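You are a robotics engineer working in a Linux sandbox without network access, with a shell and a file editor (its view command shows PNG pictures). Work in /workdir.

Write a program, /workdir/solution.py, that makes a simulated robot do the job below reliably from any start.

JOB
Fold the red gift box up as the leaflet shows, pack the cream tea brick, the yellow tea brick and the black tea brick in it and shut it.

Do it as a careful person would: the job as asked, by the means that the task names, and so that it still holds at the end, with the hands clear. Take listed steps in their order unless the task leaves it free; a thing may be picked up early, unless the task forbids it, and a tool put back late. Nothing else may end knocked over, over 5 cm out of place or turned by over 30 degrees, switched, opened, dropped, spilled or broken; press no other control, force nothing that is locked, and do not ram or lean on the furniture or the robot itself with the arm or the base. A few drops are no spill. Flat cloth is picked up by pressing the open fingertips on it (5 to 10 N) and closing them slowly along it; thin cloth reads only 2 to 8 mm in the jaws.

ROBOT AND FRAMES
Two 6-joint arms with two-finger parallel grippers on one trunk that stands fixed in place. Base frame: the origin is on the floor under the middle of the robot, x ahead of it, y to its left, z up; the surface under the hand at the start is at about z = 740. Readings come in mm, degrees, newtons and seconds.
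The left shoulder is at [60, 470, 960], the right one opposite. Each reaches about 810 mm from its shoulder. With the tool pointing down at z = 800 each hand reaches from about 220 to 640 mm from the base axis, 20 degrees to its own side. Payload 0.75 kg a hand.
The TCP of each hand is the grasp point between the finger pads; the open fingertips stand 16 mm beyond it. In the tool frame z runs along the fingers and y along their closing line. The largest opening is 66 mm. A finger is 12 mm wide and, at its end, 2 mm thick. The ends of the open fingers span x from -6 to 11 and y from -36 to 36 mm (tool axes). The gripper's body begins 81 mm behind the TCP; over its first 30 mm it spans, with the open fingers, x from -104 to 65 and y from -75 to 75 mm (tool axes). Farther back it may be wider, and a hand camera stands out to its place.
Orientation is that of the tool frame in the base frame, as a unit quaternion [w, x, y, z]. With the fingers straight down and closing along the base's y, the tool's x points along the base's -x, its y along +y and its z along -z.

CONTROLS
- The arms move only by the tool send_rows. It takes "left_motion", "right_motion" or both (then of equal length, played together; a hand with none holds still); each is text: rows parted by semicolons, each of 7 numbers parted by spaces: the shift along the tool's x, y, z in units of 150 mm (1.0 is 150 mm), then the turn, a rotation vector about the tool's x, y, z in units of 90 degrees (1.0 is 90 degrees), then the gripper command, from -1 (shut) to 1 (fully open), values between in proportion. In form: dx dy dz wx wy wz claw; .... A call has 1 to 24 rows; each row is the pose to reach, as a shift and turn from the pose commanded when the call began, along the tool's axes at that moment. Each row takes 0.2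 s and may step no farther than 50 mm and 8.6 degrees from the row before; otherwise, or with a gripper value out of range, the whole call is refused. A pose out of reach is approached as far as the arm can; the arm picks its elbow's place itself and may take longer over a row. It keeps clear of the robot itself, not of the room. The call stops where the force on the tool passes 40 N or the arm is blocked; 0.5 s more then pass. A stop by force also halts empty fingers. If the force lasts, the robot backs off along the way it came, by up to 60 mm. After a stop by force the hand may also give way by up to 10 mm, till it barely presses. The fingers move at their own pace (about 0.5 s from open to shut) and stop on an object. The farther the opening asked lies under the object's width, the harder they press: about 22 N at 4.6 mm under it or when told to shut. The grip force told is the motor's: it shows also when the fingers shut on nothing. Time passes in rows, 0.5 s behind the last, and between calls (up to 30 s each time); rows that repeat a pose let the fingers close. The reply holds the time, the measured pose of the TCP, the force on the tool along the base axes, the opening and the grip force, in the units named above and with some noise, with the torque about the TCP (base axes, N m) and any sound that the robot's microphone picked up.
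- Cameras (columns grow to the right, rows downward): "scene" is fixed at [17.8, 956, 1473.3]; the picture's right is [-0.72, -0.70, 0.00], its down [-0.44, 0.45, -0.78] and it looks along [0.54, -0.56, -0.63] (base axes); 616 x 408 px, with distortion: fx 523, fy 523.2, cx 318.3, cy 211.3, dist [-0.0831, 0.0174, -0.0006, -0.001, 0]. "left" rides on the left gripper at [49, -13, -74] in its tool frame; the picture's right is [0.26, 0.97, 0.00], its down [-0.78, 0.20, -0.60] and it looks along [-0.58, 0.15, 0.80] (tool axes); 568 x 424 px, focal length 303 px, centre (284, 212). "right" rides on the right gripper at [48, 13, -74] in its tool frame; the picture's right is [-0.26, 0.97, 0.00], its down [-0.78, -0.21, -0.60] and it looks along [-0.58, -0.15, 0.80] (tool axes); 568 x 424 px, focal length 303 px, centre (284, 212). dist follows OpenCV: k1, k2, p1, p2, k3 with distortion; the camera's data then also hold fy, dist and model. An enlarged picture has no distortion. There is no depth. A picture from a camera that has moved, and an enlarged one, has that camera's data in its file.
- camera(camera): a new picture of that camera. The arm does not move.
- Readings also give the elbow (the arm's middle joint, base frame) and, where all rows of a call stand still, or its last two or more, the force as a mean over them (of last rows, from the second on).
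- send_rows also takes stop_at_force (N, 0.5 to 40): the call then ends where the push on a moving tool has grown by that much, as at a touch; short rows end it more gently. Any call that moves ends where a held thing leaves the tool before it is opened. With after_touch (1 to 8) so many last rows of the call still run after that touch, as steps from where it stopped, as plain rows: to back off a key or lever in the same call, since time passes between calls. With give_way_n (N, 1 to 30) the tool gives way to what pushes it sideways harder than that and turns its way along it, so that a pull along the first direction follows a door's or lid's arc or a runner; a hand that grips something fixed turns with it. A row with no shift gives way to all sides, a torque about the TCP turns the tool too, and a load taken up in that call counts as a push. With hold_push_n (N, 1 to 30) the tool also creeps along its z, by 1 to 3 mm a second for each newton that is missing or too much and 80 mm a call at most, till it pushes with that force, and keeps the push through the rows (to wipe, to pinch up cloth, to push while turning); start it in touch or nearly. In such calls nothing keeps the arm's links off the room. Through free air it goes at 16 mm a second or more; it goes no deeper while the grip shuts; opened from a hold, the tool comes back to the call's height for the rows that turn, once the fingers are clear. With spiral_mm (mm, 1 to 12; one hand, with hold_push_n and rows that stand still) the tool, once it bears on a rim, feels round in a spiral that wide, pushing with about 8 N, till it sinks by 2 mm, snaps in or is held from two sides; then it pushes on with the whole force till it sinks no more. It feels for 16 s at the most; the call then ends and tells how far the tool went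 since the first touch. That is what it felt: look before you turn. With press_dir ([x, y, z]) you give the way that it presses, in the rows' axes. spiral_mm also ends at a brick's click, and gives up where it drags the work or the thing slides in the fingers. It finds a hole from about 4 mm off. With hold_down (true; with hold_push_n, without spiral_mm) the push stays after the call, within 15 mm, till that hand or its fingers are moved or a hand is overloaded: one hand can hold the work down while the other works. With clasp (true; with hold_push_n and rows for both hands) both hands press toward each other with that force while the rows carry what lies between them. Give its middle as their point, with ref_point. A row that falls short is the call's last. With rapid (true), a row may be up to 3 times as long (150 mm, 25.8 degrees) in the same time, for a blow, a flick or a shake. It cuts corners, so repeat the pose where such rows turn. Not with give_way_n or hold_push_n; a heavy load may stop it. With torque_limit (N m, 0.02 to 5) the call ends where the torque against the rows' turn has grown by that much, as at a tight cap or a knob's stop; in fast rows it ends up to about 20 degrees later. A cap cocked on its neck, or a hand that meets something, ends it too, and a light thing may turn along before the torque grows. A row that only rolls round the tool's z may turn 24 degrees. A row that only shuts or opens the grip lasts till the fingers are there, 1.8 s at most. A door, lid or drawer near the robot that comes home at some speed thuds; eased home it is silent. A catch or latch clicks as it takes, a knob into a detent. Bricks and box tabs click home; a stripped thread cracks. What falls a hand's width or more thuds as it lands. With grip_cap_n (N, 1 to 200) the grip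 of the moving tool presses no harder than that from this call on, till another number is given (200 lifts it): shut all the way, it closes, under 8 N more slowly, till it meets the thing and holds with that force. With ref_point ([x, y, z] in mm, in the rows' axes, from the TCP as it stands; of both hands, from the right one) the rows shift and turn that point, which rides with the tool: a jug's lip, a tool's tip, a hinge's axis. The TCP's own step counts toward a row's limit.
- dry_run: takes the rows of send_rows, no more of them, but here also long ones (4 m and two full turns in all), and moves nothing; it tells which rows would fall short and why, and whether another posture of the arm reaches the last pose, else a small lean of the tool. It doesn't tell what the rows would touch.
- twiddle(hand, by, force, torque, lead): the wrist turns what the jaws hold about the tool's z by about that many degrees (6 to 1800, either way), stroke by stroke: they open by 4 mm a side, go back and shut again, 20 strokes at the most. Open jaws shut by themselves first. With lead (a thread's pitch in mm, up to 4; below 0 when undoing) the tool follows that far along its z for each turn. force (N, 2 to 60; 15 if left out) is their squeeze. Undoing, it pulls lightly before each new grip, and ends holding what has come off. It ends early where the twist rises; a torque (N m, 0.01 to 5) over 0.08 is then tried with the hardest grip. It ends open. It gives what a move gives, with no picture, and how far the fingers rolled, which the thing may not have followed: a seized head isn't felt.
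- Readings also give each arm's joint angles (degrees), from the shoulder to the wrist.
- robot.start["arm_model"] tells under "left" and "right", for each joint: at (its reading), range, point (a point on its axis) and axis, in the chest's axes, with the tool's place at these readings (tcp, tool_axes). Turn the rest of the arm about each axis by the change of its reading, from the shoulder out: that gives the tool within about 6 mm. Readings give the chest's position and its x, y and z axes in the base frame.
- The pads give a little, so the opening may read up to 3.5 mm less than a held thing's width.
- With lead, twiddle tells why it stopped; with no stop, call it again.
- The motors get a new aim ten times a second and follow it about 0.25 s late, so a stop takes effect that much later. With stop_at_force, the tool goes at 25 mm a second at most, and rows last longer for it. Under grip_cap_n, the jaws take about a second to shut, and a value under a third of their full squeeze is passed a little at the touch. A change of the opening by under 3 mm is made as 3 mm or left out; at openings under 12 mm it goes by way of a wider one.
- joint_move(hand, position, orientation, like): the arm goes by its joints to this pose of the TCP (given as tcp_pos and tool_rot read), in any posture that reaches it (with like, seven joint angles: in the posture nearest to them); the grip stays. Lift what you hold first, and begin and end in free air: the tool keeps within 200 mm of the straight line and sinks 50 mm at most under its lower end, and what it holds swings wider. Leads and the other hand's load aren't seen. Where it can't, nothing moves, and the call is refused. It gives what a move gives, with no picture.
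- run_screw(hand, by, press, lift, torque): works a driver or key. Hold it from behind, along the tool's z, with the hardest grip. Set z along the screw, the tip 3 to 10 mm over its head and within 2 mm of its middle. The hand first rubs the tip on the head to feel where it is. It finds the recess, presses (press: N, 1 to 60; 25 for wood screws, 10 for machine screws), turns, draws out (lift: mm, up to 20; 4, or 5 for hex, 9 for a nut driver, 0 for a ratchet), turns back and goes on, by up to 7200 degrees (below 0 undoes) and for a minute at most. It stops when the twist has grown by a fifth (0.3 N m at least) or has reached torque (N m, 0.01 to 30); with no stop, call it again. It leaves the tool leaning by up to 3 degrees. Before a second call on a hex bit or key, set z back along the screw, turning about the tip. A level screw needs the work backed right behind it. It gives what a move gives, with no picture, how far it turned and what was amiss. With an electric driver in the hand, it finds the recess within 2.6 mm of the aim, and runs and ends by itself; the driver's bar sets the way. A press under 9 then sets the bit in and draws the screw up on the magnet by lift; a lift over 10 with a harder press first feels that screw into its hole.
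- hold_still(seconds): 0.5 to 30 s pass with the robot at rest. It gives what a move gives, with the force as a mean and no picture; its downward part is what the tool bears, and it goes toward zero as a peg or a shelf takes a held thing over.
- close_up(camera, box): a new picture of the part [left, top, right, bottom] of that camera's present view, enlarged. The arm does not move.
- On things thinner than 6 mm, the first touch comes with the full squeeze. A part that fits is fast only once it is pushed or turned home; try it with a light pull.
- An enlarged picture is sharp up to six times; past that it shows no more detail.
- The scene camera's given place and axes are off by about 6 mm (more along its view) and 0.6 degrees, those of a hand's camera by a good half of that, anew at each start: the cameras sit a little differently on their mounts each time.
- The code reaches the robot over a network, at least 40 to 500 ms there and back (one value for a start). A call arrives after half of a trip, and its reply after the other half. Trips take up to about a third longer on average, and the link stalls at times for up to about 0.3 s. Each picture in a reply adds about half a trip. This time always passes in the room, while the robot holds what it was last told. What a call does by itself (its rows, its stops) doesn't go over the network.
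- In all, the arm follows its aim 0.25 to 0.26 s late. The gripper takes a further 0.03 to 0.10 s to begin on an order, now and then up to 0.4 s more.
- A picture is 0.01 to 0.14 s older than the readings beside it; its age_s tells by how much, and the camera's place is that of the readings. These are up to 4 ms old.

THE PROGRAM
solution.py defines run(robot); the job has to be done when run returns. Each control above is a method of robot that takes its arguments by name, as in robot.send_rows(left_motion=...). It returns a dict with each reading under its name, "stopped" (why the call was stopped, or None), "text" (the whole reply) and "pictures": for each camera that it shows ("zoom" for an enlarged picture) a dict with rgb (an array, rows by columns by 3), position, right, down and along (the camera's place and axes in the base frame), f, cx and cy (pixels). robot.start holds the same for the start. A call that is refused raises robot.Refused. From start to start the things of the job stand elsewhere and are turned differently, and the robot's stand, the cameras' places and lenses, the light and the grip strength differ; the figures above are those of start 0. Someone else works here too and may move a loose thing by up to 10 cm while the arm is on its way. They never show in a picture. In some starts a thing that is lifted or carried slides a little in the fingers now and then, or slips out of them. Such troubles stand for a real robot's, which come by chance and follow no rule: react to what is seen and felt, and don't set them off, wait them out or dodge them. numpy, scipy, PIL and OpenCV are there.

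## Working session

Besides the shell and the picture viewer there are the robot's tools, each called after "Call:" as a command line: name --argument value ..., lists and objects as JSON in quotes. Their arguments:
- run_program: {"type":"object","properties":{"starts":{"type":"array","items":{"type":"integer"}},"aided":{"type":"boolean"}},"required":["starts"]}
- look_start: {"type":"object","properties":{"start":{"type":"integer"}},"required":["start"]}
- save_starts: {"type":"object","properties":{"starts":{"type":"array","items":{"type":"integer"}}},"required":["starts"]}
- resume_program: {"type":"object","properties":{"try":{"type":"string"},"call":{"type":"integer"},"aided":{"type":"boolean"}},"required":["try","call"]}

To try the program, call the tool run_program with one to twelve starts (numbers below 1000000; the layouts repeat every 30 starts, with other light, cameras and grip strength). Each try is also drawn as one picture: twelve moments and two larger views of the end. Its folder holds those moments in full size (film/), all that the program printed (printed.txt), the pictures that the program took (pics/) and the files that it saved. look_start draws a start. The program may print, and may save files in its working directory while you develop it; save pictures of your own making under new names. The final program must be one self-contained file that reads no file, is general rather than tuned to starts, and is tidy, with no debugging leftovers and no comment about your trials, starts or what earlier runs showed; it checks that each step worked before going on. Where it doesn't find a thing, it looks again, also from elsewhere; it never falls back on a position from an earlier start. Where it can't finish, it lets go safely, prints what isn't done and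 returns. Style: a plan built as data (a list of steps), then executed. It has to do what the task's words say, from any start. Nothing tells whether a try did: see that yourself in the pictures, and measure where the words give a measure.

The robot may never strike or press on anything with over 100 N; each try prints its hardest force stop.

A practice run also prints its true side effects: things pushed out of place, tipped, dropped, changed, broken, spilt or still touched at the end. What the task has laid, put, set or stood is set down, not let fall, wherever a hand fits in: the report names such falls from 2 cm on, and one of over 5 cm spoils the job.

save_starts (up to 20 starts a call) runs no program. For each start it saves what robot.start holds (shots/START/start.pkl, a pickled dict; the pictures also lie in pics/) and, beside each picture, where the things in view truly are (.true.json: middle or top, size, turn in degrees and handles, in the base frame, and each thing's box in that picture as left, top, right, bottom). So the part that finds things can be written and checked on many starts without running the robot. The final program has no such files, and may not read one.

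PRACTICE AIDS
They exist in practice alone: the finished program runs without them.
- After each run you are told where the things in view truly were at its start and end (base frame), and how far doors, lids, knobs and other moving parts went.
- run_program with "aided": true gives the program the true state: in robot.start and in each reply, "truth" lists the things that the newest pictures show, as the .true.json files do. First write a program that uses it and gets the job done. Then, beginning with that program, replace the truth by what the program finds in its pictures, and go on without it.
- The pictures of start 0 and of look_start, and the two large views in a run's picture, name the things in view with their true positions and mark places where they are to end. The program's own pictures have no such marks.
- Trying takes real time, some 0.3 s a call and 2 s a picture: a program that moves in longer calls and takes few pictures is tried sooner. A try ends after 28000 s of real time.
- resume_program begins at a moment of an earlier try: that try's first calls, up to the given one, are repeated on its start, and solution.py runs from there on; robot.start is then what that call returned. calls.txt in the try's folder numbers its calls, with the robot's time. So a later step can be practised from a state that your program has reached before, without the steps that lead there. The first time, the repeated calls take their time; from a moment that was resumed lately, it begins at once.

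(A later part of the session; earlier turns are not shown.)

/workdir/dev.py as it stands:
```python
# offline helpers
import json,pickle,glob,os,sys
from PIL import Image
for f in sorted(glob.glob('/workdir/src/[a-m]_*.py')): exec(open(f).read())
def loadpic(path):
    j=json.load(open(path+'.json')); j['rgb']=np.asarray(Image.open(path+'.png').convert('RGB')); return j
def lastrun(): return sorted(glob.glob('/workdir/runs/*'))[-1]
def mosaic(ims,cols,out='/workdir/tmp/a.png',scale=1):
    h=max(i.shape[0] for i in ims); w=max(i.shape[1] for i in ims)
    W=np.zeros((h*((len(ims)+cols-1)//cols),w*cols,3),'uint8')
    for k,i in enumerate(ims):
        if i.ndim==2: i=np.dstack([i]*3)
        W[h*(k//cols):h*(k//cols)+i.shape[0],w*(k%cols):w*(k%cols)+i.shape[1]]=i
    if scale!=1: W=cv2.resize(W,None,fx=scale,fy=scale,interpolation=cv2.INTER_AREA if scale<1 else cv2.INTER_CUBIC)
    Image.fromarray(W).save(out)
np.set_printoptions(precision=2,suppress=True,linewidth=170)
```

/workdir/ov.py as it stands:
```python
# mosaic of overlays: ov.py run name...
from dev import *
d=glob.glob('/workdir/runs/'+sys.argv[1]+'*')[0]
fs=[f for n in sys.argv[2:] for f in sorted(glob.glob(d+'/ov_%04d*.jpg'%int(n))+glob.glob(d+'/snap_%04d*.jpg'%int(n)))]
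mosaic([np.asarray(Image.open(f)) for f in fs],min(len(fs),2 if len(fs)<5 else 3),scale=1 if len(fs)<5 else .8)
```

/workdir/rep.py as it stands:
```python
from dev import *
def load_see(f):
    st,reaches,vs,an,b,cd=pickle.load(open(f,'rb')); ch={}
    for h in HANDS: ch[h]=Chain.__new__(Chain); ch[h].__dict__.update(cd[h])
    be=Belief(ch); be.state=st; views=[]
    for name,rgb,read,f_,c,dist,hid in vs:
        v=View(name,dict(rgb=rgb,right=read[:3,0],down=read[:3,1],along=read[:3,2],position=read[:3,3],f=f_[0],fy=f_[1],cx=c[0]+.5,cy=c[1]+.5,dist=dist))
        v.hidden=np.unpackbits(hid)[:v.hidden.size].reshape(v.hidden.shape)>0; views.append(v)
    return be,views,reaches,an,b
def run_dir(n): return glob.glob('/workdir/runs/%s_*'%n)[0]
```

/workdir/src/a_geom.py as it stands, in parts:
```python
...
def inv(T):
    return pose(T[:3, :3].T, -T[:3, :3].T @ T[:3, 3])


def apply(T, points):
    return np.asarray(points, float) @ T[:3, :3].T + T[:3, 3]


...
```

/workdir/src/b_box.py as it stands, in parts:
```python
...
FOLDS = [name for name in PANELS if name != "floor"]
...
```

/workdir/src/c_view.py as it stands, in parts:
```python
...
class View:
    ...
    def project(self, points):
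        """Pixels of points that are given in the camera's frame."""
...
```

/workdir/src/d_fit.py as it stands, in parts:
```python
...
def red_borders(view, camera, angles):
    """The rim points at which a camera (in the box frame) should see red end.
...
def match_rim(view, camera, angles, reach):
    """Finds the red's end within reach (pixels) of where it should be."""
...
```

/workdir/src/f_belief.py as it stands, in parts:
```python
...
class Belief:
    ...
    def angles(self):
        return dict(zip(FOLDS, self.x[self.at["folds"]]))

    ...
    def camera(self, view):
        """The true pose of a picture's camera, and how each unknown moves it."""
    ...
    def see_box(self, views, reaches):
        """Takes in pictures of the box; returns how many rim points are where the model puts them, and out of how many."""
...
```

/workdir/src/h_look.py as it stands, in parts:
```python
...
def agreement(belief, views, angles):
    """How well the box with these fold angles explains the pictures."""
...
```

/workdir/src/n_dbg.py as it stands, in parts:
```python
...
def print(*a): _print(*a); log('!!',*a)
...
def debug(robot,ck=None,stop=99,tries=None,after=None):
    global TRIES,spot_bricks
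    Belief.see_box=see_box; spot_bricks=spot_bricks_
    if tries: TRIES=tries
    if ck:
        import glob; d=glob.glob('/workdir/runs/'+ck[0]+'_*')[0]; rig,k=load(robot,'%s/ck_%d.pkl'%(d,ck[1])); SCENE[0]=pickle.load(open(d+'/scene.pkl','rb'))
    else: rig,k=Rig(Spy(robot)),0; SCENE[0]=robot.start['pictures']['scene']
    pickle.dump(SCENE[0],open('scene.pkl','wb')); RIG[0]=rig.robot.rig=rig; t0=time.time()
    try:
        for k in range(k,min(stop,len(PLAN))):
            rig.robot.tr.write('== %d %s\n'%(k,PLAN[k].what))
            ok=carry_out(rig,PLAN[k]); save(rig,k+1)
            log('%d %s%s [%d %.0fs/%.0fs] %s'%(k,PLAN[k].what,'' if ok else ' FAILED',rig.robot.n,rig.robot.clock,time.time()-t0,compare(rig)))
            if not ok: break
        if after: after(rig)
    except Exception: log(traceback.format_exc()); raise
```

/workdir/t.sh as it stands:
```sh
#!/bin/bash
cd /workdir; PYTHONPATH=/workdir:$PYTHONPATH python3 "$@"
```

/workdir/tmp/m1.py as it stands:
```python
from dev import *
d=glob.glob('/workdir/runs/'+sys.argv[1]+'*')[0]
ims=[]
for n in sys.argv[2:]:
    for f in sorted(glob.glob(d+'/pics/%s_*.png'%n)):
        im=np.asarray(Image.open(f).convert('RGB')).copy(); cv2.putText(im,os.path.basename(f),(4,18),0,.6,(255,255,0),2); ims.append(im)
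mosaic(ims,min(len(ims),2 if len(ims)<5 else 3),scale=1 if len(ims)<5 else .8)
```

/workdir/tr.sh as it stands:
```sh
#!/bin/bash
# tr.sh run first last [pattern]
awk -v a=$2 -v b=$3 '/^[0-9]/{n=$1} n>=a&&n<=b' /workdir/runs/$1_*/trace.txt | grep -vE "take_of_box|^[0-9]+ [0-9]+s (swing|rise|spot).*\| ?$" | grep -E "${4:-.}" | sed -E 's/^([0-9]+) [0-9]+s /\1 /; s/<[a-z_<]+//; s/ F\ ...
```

Call:
run_program --starts '[0,1,2,3]' --aided true

```text
start 0: the program ran to its end; ended at 416 s after 196 calls; force stops 1, the hardest at 40 N; side effects: none; picture: runs/077_start0/film.png
truly, at the start (base frame, mm): red gift box middle [381.0, 175.0, 741.0], turned -75.0 degrees; tea brick middle [412.0, -17.0, 749.0], turned 132.0 degrees; red gift box inside top [383.0, 176.0, 743.0], turned -75.0 degrees; tea brick middle [529.0, -192.0, 749.0], turned -78.0 degrees; tea brick middle [541.0, -81.0, 749.0], turned -72.0 degrees; red gift box right front ear middle [330.0, 33.0, 741.0], turned to -0.0 degrees (shut 90.0, open 0.0); red gift box right side middle [413.0, 55.0, 741.0], turned to 0.0 degrees (shut 90.0, open 0.0); red gift box left side middle [350.0, 295.0, 741.0], turned to 0.0 degrees (shut 90.0, open 0.0); red gift box front wall middle [300.0, 154.0, 741.0], turned to -0.0 degrees (shut 90.0, open 0.0); red gift box back wall middle [463.0, 197.0, 741.0], turned to -0.0 degrees (shut 90.0, open 0.0); red gift box left front ear middle [266.0, 273.0, 741.0], turned to -0.0 degrees (shut 90.0, open 0.0); red gift box wall top middle [275.0, 147.0, 741.0], turned to -0.0 degrees (shut 90.0, open 0.0); red gift box left back ear middle [430.0, 317.0, 741.0], turned to 0.0 degrees (shut 90.0, open 0.0); red gift box inner wall middle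 [250.0, 140.0, 741.0], turned to -0.0 degrees (shut 90.0, open 0.0); red gift box right back ear middle [494.0, 77.0, 741.0], turned to 0.0 degrees (shut 90.0, open 0.0); red gift box lid middle [539.0, 217.0, 741.0], turned to -0.0 degrees (shut 90.0, open 0.0)
truly, at the end (base frame, mm): red gift box middle [377.0, 3.0, 742.0], turned -89.0 degrees; tea brick middle [335.0, -274.0, 749.0], turned 180.0 degrees; red gift box inside top [379.0, 3.0, 743.0], turned -89.0 degrees; tea brick middle [494.0, -278.0, 749.0], turned -180.0 degrees; tea brick middle [415.0, -279.0, 749.0], turned -180.0 degrees; red gift box right back ear middle [463.0, -119.0, 742.0], turned to 0.0 degrees (shut 90.0, open 0.0); red gift box right side middle [379.0, -121.0, 742.0], turned to 0.0 degrees (shut 90.0, open 0.0); red gift box right lid wing middle [545.0, -107.0, 742.0], turned to 0.0 degrees (shut 90.0, open 0.0); red gift box right front ear middle [292.0, -122.0, 742.0], turned to 0.0 degrees (shut 90.0, open 0.0); red gift box back wall middle [461.0, 5.0, 741.0], turned to 0.0 degrees (shut 90.0, open 0.0); red gift box lid middle [540.0, 6.0, 742.0], turned to 0.0 degrees (shut 90.0, open 0.0); red gift box front wall middle [293.0, 2.0, 742.0], turned to -0.0 degrees (shut 90.0, open 0.0); red gift box left front ear middle [288.0, 125.0, 746.0], turned to -0.0 degrees (shut 90.0, open 0.0); red gift box left side middle [375.0, 127.0, 746.0], turned to 10.8 degrees (shut 90.0, open 0.0); red gift box wall top middle [267.0, 1.0, 741.0], turned to -0.0 degrees (shut 90.0, open 0.0); red gift box inner wall middle [241.0, 1.0, 741.0], turned to -0.0 degrees (shut 90.0, open 0.0)
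truly, parts that move: red gift box right front ear turns from 90 (shut) to 0 (open) degrees: -0 at the start, -0 to -0 on the way, 0 at the end; red gift box right side turns from 90 (shut) to 0 (open) degrees: 0 at the start, 0 to 1.6 on the way, 0 at the end; red gift box left side turns from 90 (shut) to 0 (open) degrees: 0 at the start, -0.4 to 12.4 on the way, 10.8 at the end; red gift box front wall turns from 90 (shut) to 0 (open) degrees: -0 at the start, -0.1 to -0 on the way, -0 at the end; red gift box back wall turns from 90 (shut) to 0 (open) degrees: -0 at the start, -0 to -0 on the way, 0 at the end; red gift box left front ear turns from 90 (shut) to 0 (open) degrees: -0 at the start, -0 to -0 on the way, -0 at the end; red gift box wall top turns from 90 (shut) to 0 (open) degrees: -0 at the start, -0 to -0 on the way, -0 at the end; red gift box left back ear turns from 90 (shut) to 0 (open) degrees: 0 at the start, -1.2 to 0.7 on the way, -0.5 at the end
calibrate the arms at the work place: stopped in row 7 (left hand): the force on the tool passed its limit at 40 N (the readings are from after the stop); the commanded pose is now the measured one
start the right side: the right hand does not hold what it should (opening 18 mm)
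start the right side: the right hand does not hold what it should (opening 18 mm)
start the right side: the right hand does not hold what it should (opening 14 mm)

start 1: the program ran to its end; ended at 730 s after 397 calls; force stops 0; side effects: none; picture: runs/077_start1/film.png
truly, at the start (base frame, mm): red gift box middle [387.0, 236.0, 741.0], turned -19.0 degrees; tea brick middle [407.0, -145.0, 749.0], turned -125.0 degrees; red gift box inside top [388.0, 238.0, 743.0], turned -19.0 degrees; tea brick middle [345.0, -17.0, 749.0], turned 58.0 degrees; tea brick middle [541.0, -52.0, 749.0], turned -76.0 degrees; red gift box front wall middle [360.0, 157.0, 741.0], turned to -0.0 degrees (shut 90.0, open 0.0); red gift box wall top middle [351.0, 132.0, 741.0], turned to -0.0 degrees (shut 90.0, open 0.0); red gift box left side middle [270.0, 277.0, 741.0], turned to 0.0 degrees (shut 90.0, open 0.0); red gift box inner wall middle [343.0, 108.0, 741.0], turned to -0.0 degrees (shut 90.0, open 0.0); red gift box back wall middle [415.0, 316.0, 741.0], turned to -0.0 degrees (shut 90.0, open 0.0); red gift box left front ear middle [242.0, 195.0, 741.0], turned to -0.0 degrees (shut 90.0, open 0.0); red gift box left back ear middle [298.0, 356.0, 741.0], turned to 0.0 degrees (shut 90.0, open 0.0); red gift box right side middle [505.0, 196.0, 741.0], turned to 0.0 degrees (shut 90.0, open 0.0); red gift box right front ear middle [476.0, 114.0, 741.0], turned to -0.0 degrees (shut 90.0, open 0.0); red gift box right back ear middle [532.0, 275.0, 741.0], turned to 0.0 degrees (shut 90.0, open 0.0); red gift box lid middle [441.0, 391.0, 741.0], turned to -0.0 degrees (shut 90.0, open 0.0)
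truly, at the end (base frame, mm): red gift box middle [376.0, -4.0, 742.0], turned -90.0 degrees; tea brick middle [491.0, -271.0, 749.0], turned 180.0 degrees; red gift box inside top [378.0, -4.0, 743.0], turned -90.0 degrees; tea brick middle [413.0, -275.0, 749.0], turned 0.0 degrees; tea brick middle [332.0, -275.0, 749.0], turned -180.0 degrees; red gift box left front ear middle [309.0, 85.0, 775.0], turned to 74.2 degrees (shut 90.0, open 0.0); red gift box right front ear middle [290.0, -115.0, 762.0], turned to -6.9 degrees (shut 90.0, open 0.0); red gift box right side middle [377.0, -111.0, 763.0], turned to 75.4 degrees (shut 90.0, open 0.0); red gift box left side middle [375.0, 109.0, 761.0], turned to 60.0 degrees (shut 90.0, open 0.0); red gift box left back ear middle [451.0, 94.0, 770.0], turned to 45.2 degrees (shut 90.0, open 0.0); red gift box right back ear middle [460.0, -113.0, 762.0], turned to -6.9 degrees (shut 90.0, open 0.0); red gift box front wall middle [292.0, -4.0, 742.0], turned to 0.0 degrees (shut 90.0, open 0.0); red gift box wall top middle [266.0, -4.0, 742.0], turned to 0.0 degrees (shut 90.0, open 0.0); red gift box inner wall middle [240.0, -5.0, 742.0], turned to 0.0 degrees (shut 90.0, open 0.0); red gift box back wall middle [460.0, -3.0, 742.0], turned to -0.0 degrees (shut 90.0, open 0.0); red gift box right lid wing middle [543.0, -116.0, 742.0], turned to 0.0 degrees (shut 90.0, open 0.0)
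truly, parts that move: red gift box front wall turns from 90 (shut) to 0 (open) degrees: -0 at the start, -0 to -0 on the way, 0 at the end; red gift box wall top turns from 90 (shut) to 0 (open) degrees: -0 at the start, -0 to -0 on the way, 0 at the end; red gift box left side turns from 90 (shut) to 0 (open) degrees: 0 at the start, -0.1 to 146.5 on the way, 60 at the end; red gift box inner wall turns from 90 (shut) to 0 (open) degrees: -0 at the start, -0 to -0 on the way, 0 at the end; red gift box back wall turns from 90 (shut) to 0 (open) degrees: -0 at the start, -0.1 to -0 on the way, -0 at the end; red gift box left front ear turns from 90 (shut) to 0 (open) degrees: -0 at the start, -26.4 to 133.2 on the way, 74.2 at the end; red gift box left back ear turns from 90 (shut) to 0 (open) degrees: 0 at the start, -26.4 to 126.7 on the way, 45.2 at the end; red gift box right side turns from 90 (shut) to 0 (open) degrees: 0 at the start, 0 to 143.8 on the way, 75.4 at the end
calibrate the arms at the work place: the left hand does not hold what it should (opening 43 mm)
fold the right side up: the box is not as it was last seen
fold the right side up: the box is not as it was last seen
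square the left back ear: the check shows it not done
square the left back ear: the check shows it not done
square the left back ear: the check shows it not done

start 2: the program ran to its end; ended at 958 s after 497 calls; force stops 1, the hardest at 40 N; side effects: none; picture: runs/077_start2/film.png
truly, at the start (base frame, mm): red gift box middle [371.0, 260.0, 741.0], turned 7.0 degrees; tea brick middle [279.0, 16.0, 749.0], turned 105.0 degrees; red gift box inside top [371.0, 262.0, 743.0], turned 7.0 degrees; tea brick middle [266.0, -122.0, 749.0], turned -158.0 degrees; tea brick middle [423.0, -18.0, 749.0], turned 65.0 degrees; red gift box back wall middle [361.0, 344.0, 741.0], turned to -0.0 degrees (shut 90.0, open 0.0); red gift box lid middle [351.0, 422.0, 741.0], turned to -0.0 degrees (shut 90.0, open 0.0); red gift box right back ear middle [484.0, 358.0, 741.0], turned to 0.0 degrees (shut 90.0, open 0.0); red gift box right lid wing middle [464.0, 438.0, 741.0], turned to 0.0 degrees (shut 90.0, open 0.0); red gift box lid flap middle [342.0, 496.0, 741.0], turned to 0.0 degrees (shut 90.0, open 0.0); red gift box inner wall middle [387.0, 125.0, 741.0], turned to -0.0 degrees (shut 90.0, open 0.0); red gift box right side middle [494.0, 275.0, 741.0], turned to 0.0 degrees (shut 90.0, open 0.0); red gift box left back ear middle [238.0, 328.0, 741.0], turned to 0.0 degrees (shut 90.0, open 0.0); red gift box left lid wing middle [238.0, 411.0, 741.0], turned to 0.0 degrees (shut 90.0, open 0.0); red gift box wall top middle [384.0, 151.0, 741.0], turned to -0.0 degrees (shut 90.0, open 0.0); red gift box left side middle [247.0, 245.0, 741.0], turned to 0.0 degrees (shut 90.0, open 0.0)
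truly, at the end (base frame, mm): red gift box middle [404.0, 16.0, 742.0], turned 0.0 degrees; tea brick middle [489.0, -280.0, 749.0], turned -1.0 degrees; red gift box inside top [404.0, 18.0, 743.0], turned 0.0 degrees; tea brick middle [325.0, -279.0, 749.0], turned 180.0 degrees; tea brick middle [490.0, -281.0, 767.0], turned -1.0 degrees; red gift box right back ear middle [486.0, 73.0, 769.0], turned to 92.6 degrees (shut 90.0, open 0.0); red gift box left back ear middle [324.0, 73.0, 768.0], turned to 92.6 degrees (shut 90.0, open 0.0); red gift box back wall middle [405.0, 101.0, 742.0], turned to -0.0 degrees (shut 90.0, open 0.0); red gift box inner wall middle [404.0, -66.0, 804.0], turned to 5.6 degrees (shut 90.0, open 0.0); red gift box lid middle [405.0, 180.0, 742.0], turned to -0.0 degrees (shut 90.0, open 0.0); red gift box right side middle [510.0, 16.0, 764.0], turned to 78.3 degrees (shut 90.0, open 0.0); red gift box left side middle [299.0, 16.0, 764.0], turned to 79.3 degrees (shut 90.0, open 0.0); red gift box wall top middle [404.0, -73.0, 779.0], turned to 53.3 degrees (shut 90.0, open 0.0); red gift box right front ear middle [483.0, -48.0, 769.0], turned to 77.6 degrees (shut 90.0, open 0.0); red gift box left front ear middle [326.0, -48.0, 769.0], turned to 78.4 degrees (shut 90.0, open 0.0); red gift box front wall middle [404.0, -60.0, 759.0], turned to 50.0 degrees (shut 90.0, open 0.0)
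truly, parts that move: red gift box back wall turns from 90 (shut) to 0 (open) degrees: -0 at the start, -0.5 to 0.3 on the way, -0 at the end; red gift box lid turns from 90 (shut) to 0 (open) degrees: -0 at the start, -0 to 0.2 on the way, -0 at the end; red gift box right back ear turns from 90 (shut) to 0 (open) degrees: 0 at the start, -24.8 to 172 on the way, 92.6 at the end; red gift box right lid wing turns from 90 (shut) to 0 (open) degrees: 0 at the start, 0 to 0 on the way, 0 at the end; red gift box lid flap turns from 90 (shut) to 0 (open) degrees: 0 at the start, 0 to 0 on the way, 0 at the end; red gift box inner wall turns from 90 (shut) to 0 (open) degrees: -0 at the start, -0 to 17.6 on the way, 5.6 at the end; red gift box right side turns from 90 (shut) to 0 (open) degrees: 0 at the start, 0 to 145.5 on the way, 78.3 at the end; red gift box left back ear turns from 90 (shut) to 0 (open) degrees: 0 at the start, -31.1 to 172 on the way, 92.6 at the end
lock the front wall: stopped in row 2 (right hand): the force on the tool passed its limit at 40 N (the readings are from after the stop); the commanded pose is now the measured one
lock the front wall: the box is not as it was last seen
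lock the front wall: the box is not as it was last seen

start 3: the program ran to its end; ended at 354 s after 210 calls; force stops 0; side effects: none; picture: runs/077_start3/film.png
truly, at the start (base frame, mm): red gift box middle [504.0, 251.0, 741.0], turned 17.0 degrees; tea brick middle [593.0, -39.0, 749.0], turned -112.0 degrees; red gift box inside top [504.0, 252.0, 743.0], turned 17.0 degrees; tea brick middle [454.0, -132.0, 749.0], turned -7.0 degrees; tea brick middle [353.0, -5.0, 749.0], turned -152.0 degrees; red gift box left back ear middle [361.0, 294.0, 741.0], turned to 0.0 degrees (shut 90.0, open 0.0); red gift box left side middle [385.0, 214.0, 741.0], turned to 0.0 degrees (shut 90.0, open 0.0); red gift box left lid wing middle [347.0, 376.0, 741.0], turned to 0.0 degrees (shut 90.0, open 0.0); red gift box back wall middle [479.0, 331.0, 741.0], turned to -0.0 degrees (shut 90.0, open 0.0); red gift box lid middle [456.0, 407.0, 741.0], turned to -0.0 degrees (shut 90.0, open 0.0); red gift box left front ear middle [411.0, 131.0, 741.0], turned to -0.0 degrees (shut 90.0, open 0.0); red gift box front wall middle [529.0, 170.0, 741.0], turned to -0.0 degrees (shut 90.0, open 0.0); red gift box lid flap middle [434.0, 478.0, 741.0], turned to 0.0 degrees (shut 90.0, open 0.0); red gift box wall top middle [536.0, 145.0, 741.0], turned to -0.0 degrees (shut 90.0, open 0.0); red gift box inner wall middle [544.0, 121.0, 741.0], turned to -0.0 degrees (shut 90.0, open 0.0); red gift box right back ear middle [598.0, 367.0, 741.0], turned to 0.0 degrees (shut 90.0, open 0.0)
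truly, at the end (base frame, mm): red gift box middle [383.0, -6.0, 742.0], turned -89.0 degrees; tea brick middle [501.0, -272.0, 749.0], turned -180.0 degrees; red gift box inside top [384.0, -6.0, 743.0], turned -89.0 degrees; tea brick middle [342.0, -272.0, 749.0], turned 1.0 degrees; tea brick middle [422.0, -274.0, 749.0], turned -179.0 degrees; red gift box left side middle [381.0, 101.0, 763.0], turned to 75.9 degrees (shut 90.0, open 0.0); red gift box left back ear middle [464.0, 107.0, 762.0], turned to -9.2 degrees (shut 90.0, open 0.0); red gift box left front ear middle [294.0, 104.0, 762.0], turned to -9.2 degrees (shut 90.0, open 0.0); red gift box left lid wing middle [547.0, 111.0, 742.0], turned to 0.1 degrees (shut 90.0, open 0.0); red gift box right front ear middle [298.0, -131.0, 746.0], turned to 0.0 degrees (shut 90.0, open 0.0); red gift box back wall middle [467.0, -4.0, 742.0], turned to -0.0 degrees (shut 90.0, open 0.0); red gift box front wall middle [298.0, -7.0, 742.0], turned to 0.0 degrees (shut 90.0, open 0.0); red gift box right side middle [385.0, -130.0, 746.0], turned to 10.5 degrees (shut 90.0, open 0.0); red gift box wall top middle [273.0, -8.0, 742.0], turned to 0.0 degrees (shut 90.0, open 0.0); red gift box inner wall middle [247.0, -8.0, 742.0], turned to 0.0 degrees (shut 90.0, open 0.0); red gift box lid middle [546.0, -3.0, 742.0], turned to -0.0 degrees (shut 90.0, open 0.0)
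truly, parts that move: red gift box left back ear turns from 90 (shut) to 0 (open) degrees: 0 at the start, -23.7 to 0.3 on the way, -9.2 at the end; red gift box left side turns from 90 (shut) to 0 (open) degrees: 0 at the start, -0.1 to 145.4 on the way, 75.9 at the end; red gift box left lid wing turns from 90 (shut) to 0 (open) degrees: 0 at the start, 0 to 0.1 on the way, 0.1 at the end; red gift box back wall turns from 90 (shut) to 0 (open) degrees: -0 at the start, -0 to -0 on the way, -0 at the end; red gift box lid turns from 90 (shut) to 0 (open) degrees: -0 at the start, -0 to 0.1 on the way, -0 at the end; red gift box left front ear turns from 90 (shut) to 0 (open) degrees: -0 at the start, -23.7 to -0 on the way, -9.2 at the end; red gift box front wall turns from 90 (shut) to 0 (open) degrees: -0 at the start, -0 to -0 on the way, 0 at the end; red gift box lid flap turns from 90 (shut) to 0 (open) degrees: 0 at the start, 0 to 0 on the way, 0 at the end
fold the left side up: the check shows it not done
fold the left side up: the box is not as it was last seen
fold the left side up: the box is not as it was last seen
```

```bash
cd /workdir; for s in 0 1 2 3; do echo "--- $s"; cut -c1-230 runs/077_start$s/log.txt; done
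```

```text
--- 0
0 find the blank [27 64s/59s] box [380. 177.] -75 err [-1.2  1.6  0.4] -0.1 
1 lay the cream brick aside [46 100s/93s] box [380. 177.] -75 err [-1.2  1.6  0.4] -0.1 
2 lay the yellow brick aside [59 127s/110s] box [380. 177.] -75 err [-1.2  1.6  0.4] -0.1 
3 lay the black brick aside [73 156s/127s] box [380. 177.] -75 err [-1.2  1.6  0.4] -0.1 
   [81] bring ['stopped in row 7 (left hand): the force on the tool passed its limit at 40 N (the readings are from after the stop); the commanded pose is now the measured one']
!! calibrate the arms at the work place: stopped in row 7 (left hand): the force on the tool passed its limit at 40 N (the readings are from after the stop); the commanded pose is now the measured one
4 calibrate the arms at the work place [129 286s/206s] box [377.  -6.] -90 err [-1.6  1.8 -1.2] -0.1 
5 start the left side [143 314s/229s] box [380.  -7.] -91 err [-1.5  1.8 -1.3] 0.3 ls=11(10)
!! start the right side: the right hand does not hold what it should (opening 18 mm)
!! start the right side: the right hand does not hold what it should (opening 18 mm)
!! start the right side: the right hand does not hold what it should (opening 14 mm)
6 start the right side FAILED [196 416s/296s] box [378.  -4.] -90 err [ 0.6 -7.1 -1.7] -1.3 
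--- 1
0 find the blank [27 53s/47s] box [392. 236.] -19 err [ 4.8 -0.2  0.6] -0.5 
1 lay the cream brick aside [70 122s/109s] box [392. 236.] -19 err [ 4.8 -0.2  0.6] -0.5 
2 lay the yellow brick aside [84 144s/122s] box [392. 236.] -19 err [ 4.8 -0.2  0.6] -0.5 
3 lay the black brick aside [99 174s/139s] box [392. 236.] -19 err [ 4.8 -0.2  0.6] -0.5 
!! calibrate the arms at the work place: the left hand does not hold what it should (opening 43 mm)
4 calibrate the arms at the work place [172 324s/248s] box [372.  -6.] -90 err [ 3.7 -0.  -1.8] -0.4 
5 start the left side [186 347s/267s] box [372.  -7.] -91 err [ 3.9 -0.1 -1.9] 0.3 ls=10(10)
6 start the right side [200 370s/286s] box [373.  -4.] -90 err [ 3.5 -0.3 -1.9] -0.4 rs=11(10)
7 fold the left side up [225 408s/317s] box [372.  -7.] -90 err [ 3.4 -1.1 -0.9] -0.2 ls=77(77) lfe=-11(-12) lbe=-11(-11)
!! fold the right side up: the box is not as it was last seen
!! fold the right side up: the box is not as it was last seen
8 fold the right side up [284 500s/383s] box [373.  -7.] -90 err [ 3.2 -1.5 -1.9] -0.3 rs=76(76) rfe=-7(-9) rbe=-7(-7)
9 turn the left front ear in [307 546s/429s] box [372.  -6.] -89 err [ 4.  -1.3 -1.9] -0.2 lfe=74(74)
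10 turn the left back ear in [329 589s/469s] box [372.  -6.] -89 err [ 2.8 -1.2 -1.8] -0.7 lbe=73(74)
!! square the left back ear: the check shows it not done
!! square the left back ear: the check shows it not done
!! square the left back ear: the check shows it not done
11 square the left back ear FAILED [397 730s/580s] box [379.  -3.] -90 err [ 2.8  0.7 -1.8] -0.0 ls=60(60) lbe=45(46)
--- 2
0 find the blank [28 57s/51s] box [369. 264.] 7 err [-1.6  4.  -0.6] 0.4 
1 lay the cream brick aside [51 95s/84s] box [369. 264.] 7 err [-1.6  4.  -0.6] 0.4 
2 lay the yellow brick aside [64 114s/99s] box [369. 264.] 7 err [-1.6  4.  -0.6] 0.4 
3 lay the black brick aside [82 144s/119s] box [369. 264.] 7 err [-1.6  4.  -0.6] 0.4 
4 calibrate the arms at the work place [173 339s/246s] box [379.  -8.] -90 err [ 3.7  4.4 -1.7] 0.3 
5 start the left side [187 363s/266s] box [379. -11.] -91 err [ 4.   5.  -1.7] 0.8 ls=10(10)
6 start the right side [201 387s/286s] box [381. -10.] -91 err [ 4.   4.2 -1.8] 0.2 rs=11(10)
7 fold the left side up [226 427s/319s] box [383. -10.] -90 err [ 4.4  3.5 -1.7] 0.6 ls=79(78) lfe=-15(-16) lbe=-15(-15)
8 fold the right side up [250 467s/350s] box [383.  -7.] -90 err [ 5.2  4.6 -1.6] 0.6 rs=78(78) rfe=-9(-10) rbe=-9(-9)
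9 turn the left front ear in [273 514s/392s] box [384.  -7.] -90 err [ 4.3  4.4 -1.5] 0.6 lfe=73(73)
10 turn the left back ear in [295 560s/436s] box [384.  -5.] -90 err [ 4.   5.  -1.4] 1.0 lbe=73(73)
11 square the left back ear [315 604s/473s] box [385.  -4.] -90 err [ 2.5  5.2 -1.4] 1.0 ls=74(76) lbe=93(93)
12 turn the right front ear in [338 652s/516s] box [385.  -6.] -91 err [ 3.5  5.9 -0.3] 1.1 rfe=74(74)
13 turn the right back ear in [360 697s/553s] box [384.  -8.] -91 err [ 2.   6.7 -1.2] 0.6 rbe=73(73)
14 square the right back ear [380 742s/586s] box [385. -10.] -91 err [ 1.7  5.4 -0.2] 0.6 rs=72(73) rbe=93(93)
15 start the front wall [416 809s/641s] box [407.  25.] 3 err [ 1.   6.5 -1.2] 0.9 front=7(6)
16 bend the inner wall [434 847s/669s] box [407.  30.] 2 err [-0.2  6.4 -1.1] 1.2 top=53(54)
   [456] follow<roll_over ['stopped in row 2 (right hand): the force on the tool passed its limit at 40 N (the readings are from after the stop); the commanded pose is now the measured one']
!! lock the front wall: stopped in row 2 (right hand): the force on the tool passed its limit at 40 N (the readings are from after the stop); the commanded pose is now the measured one
!! lock the front wall: the box is not as it was last seen
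!! lock the front wall: the box is not as it was last seen
17 lock the front wall FAILED [497 958s/768s] box [404.  21.] 0 err [-0.4  5.3 -1. ] 0.5 front=50(50) top=53(83) inner=6(10) rs=78(77) rfe=78(83) ls=79(81) lfe=78(86)
--- 3
0 find the blank [27 49s/45s] box [502. 247.] 17 err [-2.3 -4.  -0.4] -0.3 
1 lay the cream brick aside [66 112s/101s] box [502. 247.] 17 err [-2.3 -4.  -0.4] -0.3 
2 lay the yellow brick aside [80 134s/114s] box [502. 247.] 17 err [-2.3 -4.  -0.4] -0.3 
3 lay the black brick aside [94 159s/128s] box [502. 247.] 17 err [-2.3 -4.  -0.4] -0.3 
4 calibrate the arms at the work place [136 248s/192s] box [377.  -9.] -90 err [-3.9 -2.6 -0.9] -0.7 
5 start the left side [150 270s/211s] box [377. -11.] -90 err [-4.2 -3.  -0.9] -0.7 ls=11(11)
6 start the right side [164 291s/229s] box [378.  -8.] -89 err [-4.3 -3.2 -0.9] -0.0 rs=11(9)
!! fold the left side up: the check shows it not done
!! fold the left side up: the box is not as it was last seen
!! fold the left side up: the box is not as it was last seen
7 fold the left side up FAILED [210 354s/275s] box [380.  -9.] -89 err [-3.2 -2.8 -1.1] -0.3 ls=76(69) lfe=-9(-11) lbe=-9(-14)
```

```bash
cd /workdir && sed -i 's#/workdir/runs/$1_\*/trace.txt#$(ls -d /workdir/runs/${1/./_start} /workdir/runs/$1_* 2>/dev/null | head -1)/trace.txt#' tr.sh && sed -i "s#d=glob.glob('/workdir/runs/'+sys.argv\[1\]+'\*')\[0\]#d=sorted(glob.glob('/workdir/runs/'+sys.argv[1].replace('.','_start')+'*'))[0]#" ov.py tmp/m1.py && sed -i "s#def run_dir(n): .*#def run_dir(n): return sorted(glob.glob('/workdir/runs/%s*'%n.replace('.','_start')))[0]#" rep.py && sed -i "s#d=glob.glob('/workdir/runs/'+ck\[0\]+'_\*')\[0\]#d=sorted(glob.glob('/workdir/runs/'+ck[0].replace('.','_start')+'*'))[0]#" src/n_dbg.py && F=1 ./tr.sh 077.0 74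 100; F=1 ./tr.sh 077.0 130 170
```

```text
76 travel l[-124 77 23] lag[0 1 -1] w53.0 F[2 3 4 0] | 
   look l 94/109 [0.3 0.2 0.6]
78 pinch_ear l[-125 78 9] lag[1 0 -1] w53.0 F[2 3 4 0] | 
79 pinch_ear l[-125 77 2] lag[1 1 -2] w41.7 F[-9 -9 12 6] | ls=2 y=177 z=742
80 pinch l[-124 77 2] lag[0 1 -2] w38.2 F[-8 -9 12 17] | y=176
81 bring l[-79 74 3] lag[149 -17 -3] w16.5 F[8 5 2 0] | ls=0 x=382 y=140 yaw=-78
82 anchor l[-80 74 3] lag[1 0 0] w0.0 F[-3 -3 -1 18] | y=144
83 anchor r[566 -197 254] lag[0 0 -0] w66.0 F[0 -1 -1 0] | 
84 let_go r[566 -197 254] lag[0 0 -0] w66.0 F[0 -2 -1 0] | 
85 withdraw l[-79 73 71] lag[0 1 2] w0.0 F[0 -2 -8 17] | 
   refind lr 81/454 
   seek_box lr 435/449 
   seek_box lr 120/413 
   seek_box lr 436/449 
   seek_box lr 121/393 
93 travel l[-125 77 22] lag[1 1 -0] w52.8 F[3 3 5 0] | 
   look l 94/105 [-0.9 -0.4  0.1]
95 pinch_ear l[-124 77 8] lag[0 1 0] w52.8 F[2 2 4 0] | 
96 pinch_ear l[-124 77 3] lag[0 1 -3] w42.6 F[-10 -11 15 7] | ls=1 y=146
97 pinch l[-125 77 0] lag[1 1 -0] w38.6 F[-8 -11 10 16] | ls=0 y=145
98 bring l[36 67 1] lag[1 -1 -1] w38.6 F[-14 -10 3 16] | x=379 y=-1 yaw=-90
99 release l[-124 79 0] lag[0 -1 -0] w54.5 F[-10 -11 4 0] | y=-8
100 withdraw l[-125 78 40] lag[1 0 -0] w54.6 F[4 5 -6 0] | 
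131 travel l[-125 78 23] lag[1 0 0] w52.6 F[3 3 4 0] | 
   look l 93/103 [ 0.3 -0.1  0.3]
133 pinch_ear l[-124 78 11] lag[0 0 -1] w52.6 F[4 2 4 0] | 
134 pinch_ear l[-124 78 2] lag[0 0 -1] w39.4 F[-10 -8 7 0] | y=-6 yaw=-91
135 pinch l[-124 78 2] lag[0 0 -1] w38.5 F[-9 -8 6 15] | y=-7
136 start_side l[-123 79 7] lag[0 -1 -0] w38.5 F[12 9 -2 16] | ls=11 lbe=-1 x=380
137 start_side l[-123 79 12] lag[1 -1 -1] w48.5 F[-13 -9 4 0] | lbe=0 x=381 y=-9
138 withdraw l[-113 65 47] lag[1 0 0] w48.5 F[-1 1 -7 0] | 
   refind lr 449/460 
   survey lr 449/460 
   survey lr 450/460 
== 6 start the right side
145 travel r[126 79 23] lag[-2 -1 1] w53.0 F[0 1 4 0] | 
   look r 82/102 [-0.5 -0.7  0.4]
147 pinch_ear r[124 78 10] lag[0 0 0] w53.0 F[-3 2 4 0] | 
148 pinch_ear r[125 79 4] lag[-1 -1 -2] w41.2 F[12 -10 12 4] | rs=1 x=380 y=-11 yaw=-90
149 pinch r[124 80 4] lag[0 -2 -3] w18.0 F[5 -5 11 2] | rs=0 x=379 y=-6 yaw=-89
150 let_go r[125 80 4] lag[-1 -2 -2] w47.2 F[7 -5 6 0] | y=9 yaw=-88
151 withdraw r[124 54 67] lag[0 0 1] w47.6 F[-8 8 -6 0] | x=378 y=10 yaw=-89
153 let_go l[-168 -68 267] lag[2 0 1] w65.5 F[4 2 0 0] | 
   refind lr 450/460 
   survey lr 449/460 
   survey lr 449/460 
159 travel r[125 78 25] lag[-1 0 -1] w52.6 F[-1 2 3 0] | 
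   look r 84/103 [ 0.1 -0.6  0.2]
161 pinch_ear r[123 77 9] lag[1 1 1] w52.6 F[-1 0 3 0] | 
162 pinch_ear r[124 79 4] lag[0 -1 -2] w41.2 F[11 -10 11 5] | rs=1 y=8 yaw=-88
163 pinch r[123 79 4] lag[1 -1 -3] w18.3 F[8 -7 9 1] | rs=0 x=377 y=10 yaw=-87
164 let_go r[124 80 4] lag[0 -2 -3] w47.6 F[9 -5 6 0] | y=23 yaw=-86
165 withdraw r[124 53 67] lag[0 1 0] w47.9 F[-9 8 -5 0] | x=376 yaw=-87
167 let_go l[-148 -54 267] lag[-1 -2 1] w65.5 F[0 0 1 0] | 
```

```bash
cd /workdir && F=1 ./tr.sh 077.1 226 250; F=1 ./tr.sh 077.1 330 350; echo; F=1 ./tr.sh 077.3 165 210 | grep -v "let_go\|withdraw"
```

```text
227 travel r[142 -1 45] lag[-2 1 0] w59.5 F[4 -7 6 0] | 
   look r 129/146 [ 1.   0.8 -0.4]
229 slide_in r[141 -4 22] lag[-1 4 2] w59.4 F[5 -7 9 0] | 
230 slide_in r[121 -3 23] lag[-2 3 1] w59.5 F[5 -8 6 0] | 
232 travel l[-14 0 15] lag[-1 0 0] w0.0 F[3 3 5 26] | 
   look l 9/36 [-0.3  0.3 -0.1]
234 let_go r[119 -1 24] lag[0 1 -1] w64.9 F[7 -7 10 0] | 
235 withdraw r[169 1 69] lag[2 -1 1] w65.5 F[-5 9 -9 0] | 
237 withdraw l[-38 -1 81] lag[-1 1 -0] w0.0 F[12 10 -4 26] | 
   refind lr 438/453 
   survey lr 440/454 
   survey lr 442/454 
244 travel r[141 1 45] lag[-1 -1 1] w59.5 F[5 -8 5 0] | 
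   look r 130/149 [0.5 0.9 0.2]
246 slide_in r[141 -2 22] lag[-1 2 2] w59.4 F[5 -7 7 0] | 
247 slide_in r[120 -1 23] lag[-1 1 1] w59.5 F[5 -8 6 0] | 
249 travel l[-15 -2 14] lag[0 2 0] w0.0 F[3 3 4 26] | 
   look l 8/33 [-0.1  0.5  0.2]
332 travel r[51 -10 16] lag[-1 0 -1] w0.0 F[-3 1 4 26] | 
   look r 0/0 [0. 0. 0.]
334 hold r[53 -11 3] lag[-3 1 -2] w0.0 F[10 -8 23 26] | x=370 y=-4 z=741
335 swing l[-105 43 126] lag[ 2 11 -19] w60.5 F[-9 -10 1 0] | y=-3
337 travel l[-103 54 65] lag[0 0 -2] w60.5 F[3 2 5 0] r[53 -10 3] lag[-3 0 -2] w0.0 F[7 -4 27 26] | 
   look l 65/73 [ 2.8 -0.9  0.6]
339 flatten_ear l[-101 38 46] lag[-5 -7 -19] w0.0 F[6 7 9 26] r[54 -9 3] lag[-2 -1 -2] w0.0 F[7 -5 27 25] | ls=92 x=372 yaw=-89
340 flatten_ear l[-104 55 72] lag[2 -1 1] w59.9 F[0 -2 -7 0] r[54 -9 3] lag[-2 -1 -2] w0.0 F[7 -4 26 26] | ls=72 lbe=56
341 withdraw r[69 -10 57] lag[-2 0 2] w0.0 F[-11 10 -6 26] | y=-4 z=742
   refind lr 363/392 
   survey lr 378/386 
   survey lr 379/390 

166 travel l[-141 -1 47] lag[1 1 -1] w59.7 F[-4 -6 5 0] | 
   look l 134/146 [ 0.8  0.3 -0.1]
168 slide_in l[-143 -2 24] lag[3 2 -0] w59.3 F[-9 -11 14 0] | 
169 slide_in l[-120 -2 25] lag[2 2 1] w59.7 F[-5 -8 5 0] | 
171 travel r[15 1 14] lag[0 -1 1] w0.0 F[-4 4 5 25] | 
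   look r 33/54 [-0.2 -0.4 -0. ]
173 hold r[16 0 3] lag[-1 0 -2] w0.0 F[10 -7 22 26] | x=383 z=741
174 follow l[-116 -2 34] lag[2 2 4] w55.1 F[-4 -3 -10 2] r[16 0 3] lag[-1 0 -2] w0.0 F[7 -4 25 26] | ls=28
175 follow l[-115 -1 35] lag[2 1 2] w55.1 F[-5 -3 -10 2] r[16 1 3] lag[-1 -1 -2] w0.0 F[10 -6 24 25] | ls=30
176 follow l[-101 0 44] lag[0 0 1] w34.6 F[-4 -3 -9 2] r[16 1 3] lag[-1 -1 -2] w0.0 F[12 -9 24 25] | ls=70 y=-4
177 follow l[-81 1 45] lag[-1 -1 -3] w24.3 F[-11 -7 5 1] r[16 1 3] lag[0 -1 -2] w0.0 F[9 -6 24 25] | ls=110
178 follow l[-80 2 43] lag[-2 -2 -2] w23.9 F[-11 -8 6 1] r[16 1 3] lag[-1 -1 -2] w0.0 F[9 -3 24 25] | ls=112
179 follow l[-65 2 32] lag[2 -2 -4] w23.9 F[-17 -12 16 1] r[16 1 2] lag[-1 -1 -1] w0.0 F[12 -9 24 26] | ls=142 lfe=-12 lbe=-12 x=384
180 follow l[-63 2 31] lag[1 -2 -3] w23.9 F[-14 -6 15 1] r[16 1 2] lag[-1 -1 -1] w0.0 F[16 -10 25 25] | ls=145 lfe=-24 lbe=-24
181 sweep l[-122 0 88] lag[0 0 1] w23.9 F[8 9 -7 0] r[15 1 3] lag[0 -1 -2] w0.0 F[9 -6 24 26] | ls=76 lfe=-9 lbe=-9
   refind lr 443/460 
   survey lr 440/459 
   survey lr 442/460 
   refind lr 441/461 
   survey lr 441/460 
   survey lr 442/463 
194 travel l[-132 1 66] lag[1 -1 -1] w42.2 F[0 4 5 0] | 
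   look l 111/210 [-1.3  0.4 -0.2]
   refind lr 439/461 
   survey lr 437/459 
   survey lr 440/462 
205 travel l[-133 0 66] lag[2 0 -1] w42.2 F[2 3 4 0] | 
   look l 108/208 [-1.   0.7 -0.3]
```

```bash
cd /workdir && ls runs/077_start3/ov_018* runs/077_start3/ov_019* runs/077_start1/ov_023* runs/077_start1/ov_033*; ./t.sh - <<'E'
from dev import *
fs=['077_start1/ov_0233l','077_start1/ov_0338l','077_start3/ov_0188l','077_start3/ov_0188r']
ims=[]
for f in fs:
    g=glob.glob('runs/'+f+'.jpg')
    if g: ims.append(np.asarray(Image.open(g[0])))
    else: print('no',f)
mosaic(ims,2)
E
```

```text
runs/077_start1/ov_0233l.jpg
runs/077_start1/ov_0333r.jpg
runs/077_start1/ov_0338l.jpg
runs/077_start3/ov_0188l.jpg
runs/077_start3/ov_0188r.jpg
runs/077_start3/ov_0192l.jpg
runs/077_start3/ov_0192r.jpg
runs/077_start3/ov_0195l.jpg
```

View /workdir/tmp/a.png

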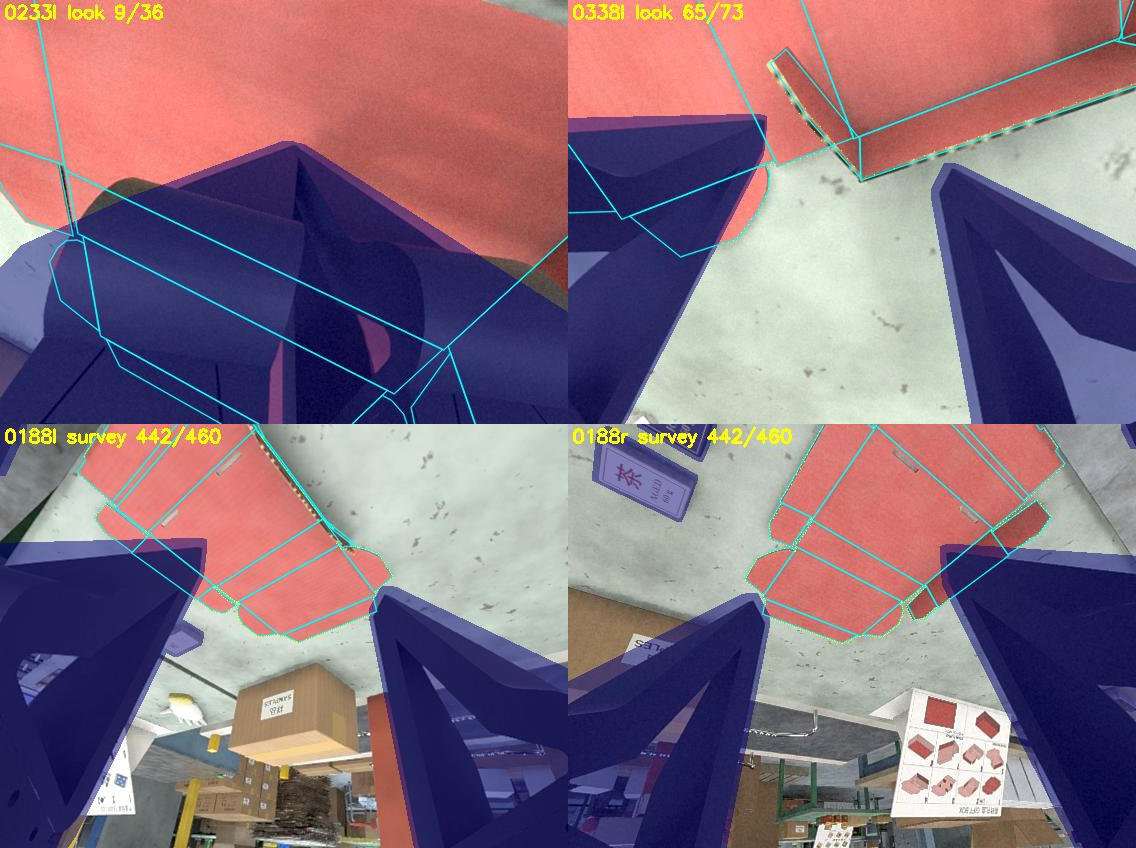

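```bash
cd /workdir && cat > tmp/g5.py <<'E'
from rep import *
be,views,reaches,an,b=load_see(run_dir('077.3')+'/see_0188.pkl')
print({f:round(be.angles[f],1) for f in FOLDS if 'left' in f},an)
print(be.see_box(views,reaches),{f:round(be.angles[f],1) for f in FOLDS if 'left' in f})
for a in range(64,86,2):
    A={**be.angles,'left side':a,'left front ear':-9,'left back ear':-9}
    print(a,[round(agreement(be,[v],A),1) for v in views],end='; ')
ims=[]
for v in views:
  for A in (be.angles,{**be.angles,**an}):
    C=inv(be.box)@be.camera(v)[0]; c=v.project(apply(inv(C),np.array([-110,0,20.])))
    S=4; x0,y0=int(c[0]-70),int(max(c[1]-55,0))
    im=cv2.resize(v.rgb[y0:y0+110,x0:x0+140],None,fx=S,fy=S,interpolation=cv2.INTER_CUBIC).copy()
    m=match_rim(v,C,A,3); idx,px,nrm,br=red_borders(v,C,A)
    for p,t,f in zip(px,m.target,m.found):
        cv2.circle(im,tuple(np.int32((p-[x0,y0]+.5)*S)),1,(0,255,255),-1)
        if f: cv2.circle(im,tuple(np.int32((t-[x0,y0]+.5)*S)),1,(0,0,255),-1)
    ims.append(im)
mosaic(ims,2)
E
./t.sh tmp/g5.py
```

```text
{'left side': np.float64(77.6), 'left front ear': np.float64(-11.0), 'left back ear': np.float64(-11.0), 'left wing': np.float64(0.0)} {'front': 0.0, 'top': 0.0, 'inner': 0.0, 'back': -0.0, 'lid': -0.0, 'flap': 0.0, 'right side': 10.5, 'right front ear': 0.0, 'right back ear': -0.4, 'right wing': 0.0, 'left side': 75.9, 'left front ear': -9.2, 'left back ear': -9.2, 'left wing': 0.1}
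(np.int64(443), 460) {'left side': np.float64(69.3), 'left front ear': np.float64(-11.1), 'left back ear': np.float64(-12.2), 'left wing': np.float64(0.0)}
64 [np.float64(98.6), np.float64(160.6)]; 66 [np.float64(98.2), np.float64(164.0)]; 68 [np.float64(116.8), np.float64(164.5)]; 70 [np.float64(111.9), np.float64(164.5)]; 72 [np.float64(94.7), np.float64(165.4)]; 74 [np.float64(80.2), np.float64(163.8)]; 76 [np.float64(109.0), np.float64(159.7)]; 78 [np.float64(128.8), np.float64(152.7)]; 80 [np.float64(106.6), np.float64(148.1)]; 82 [np.float64(88.1), np.float64(140.4)]; 84 [np.float64(84.4), np.float64(136.9)]; 
```

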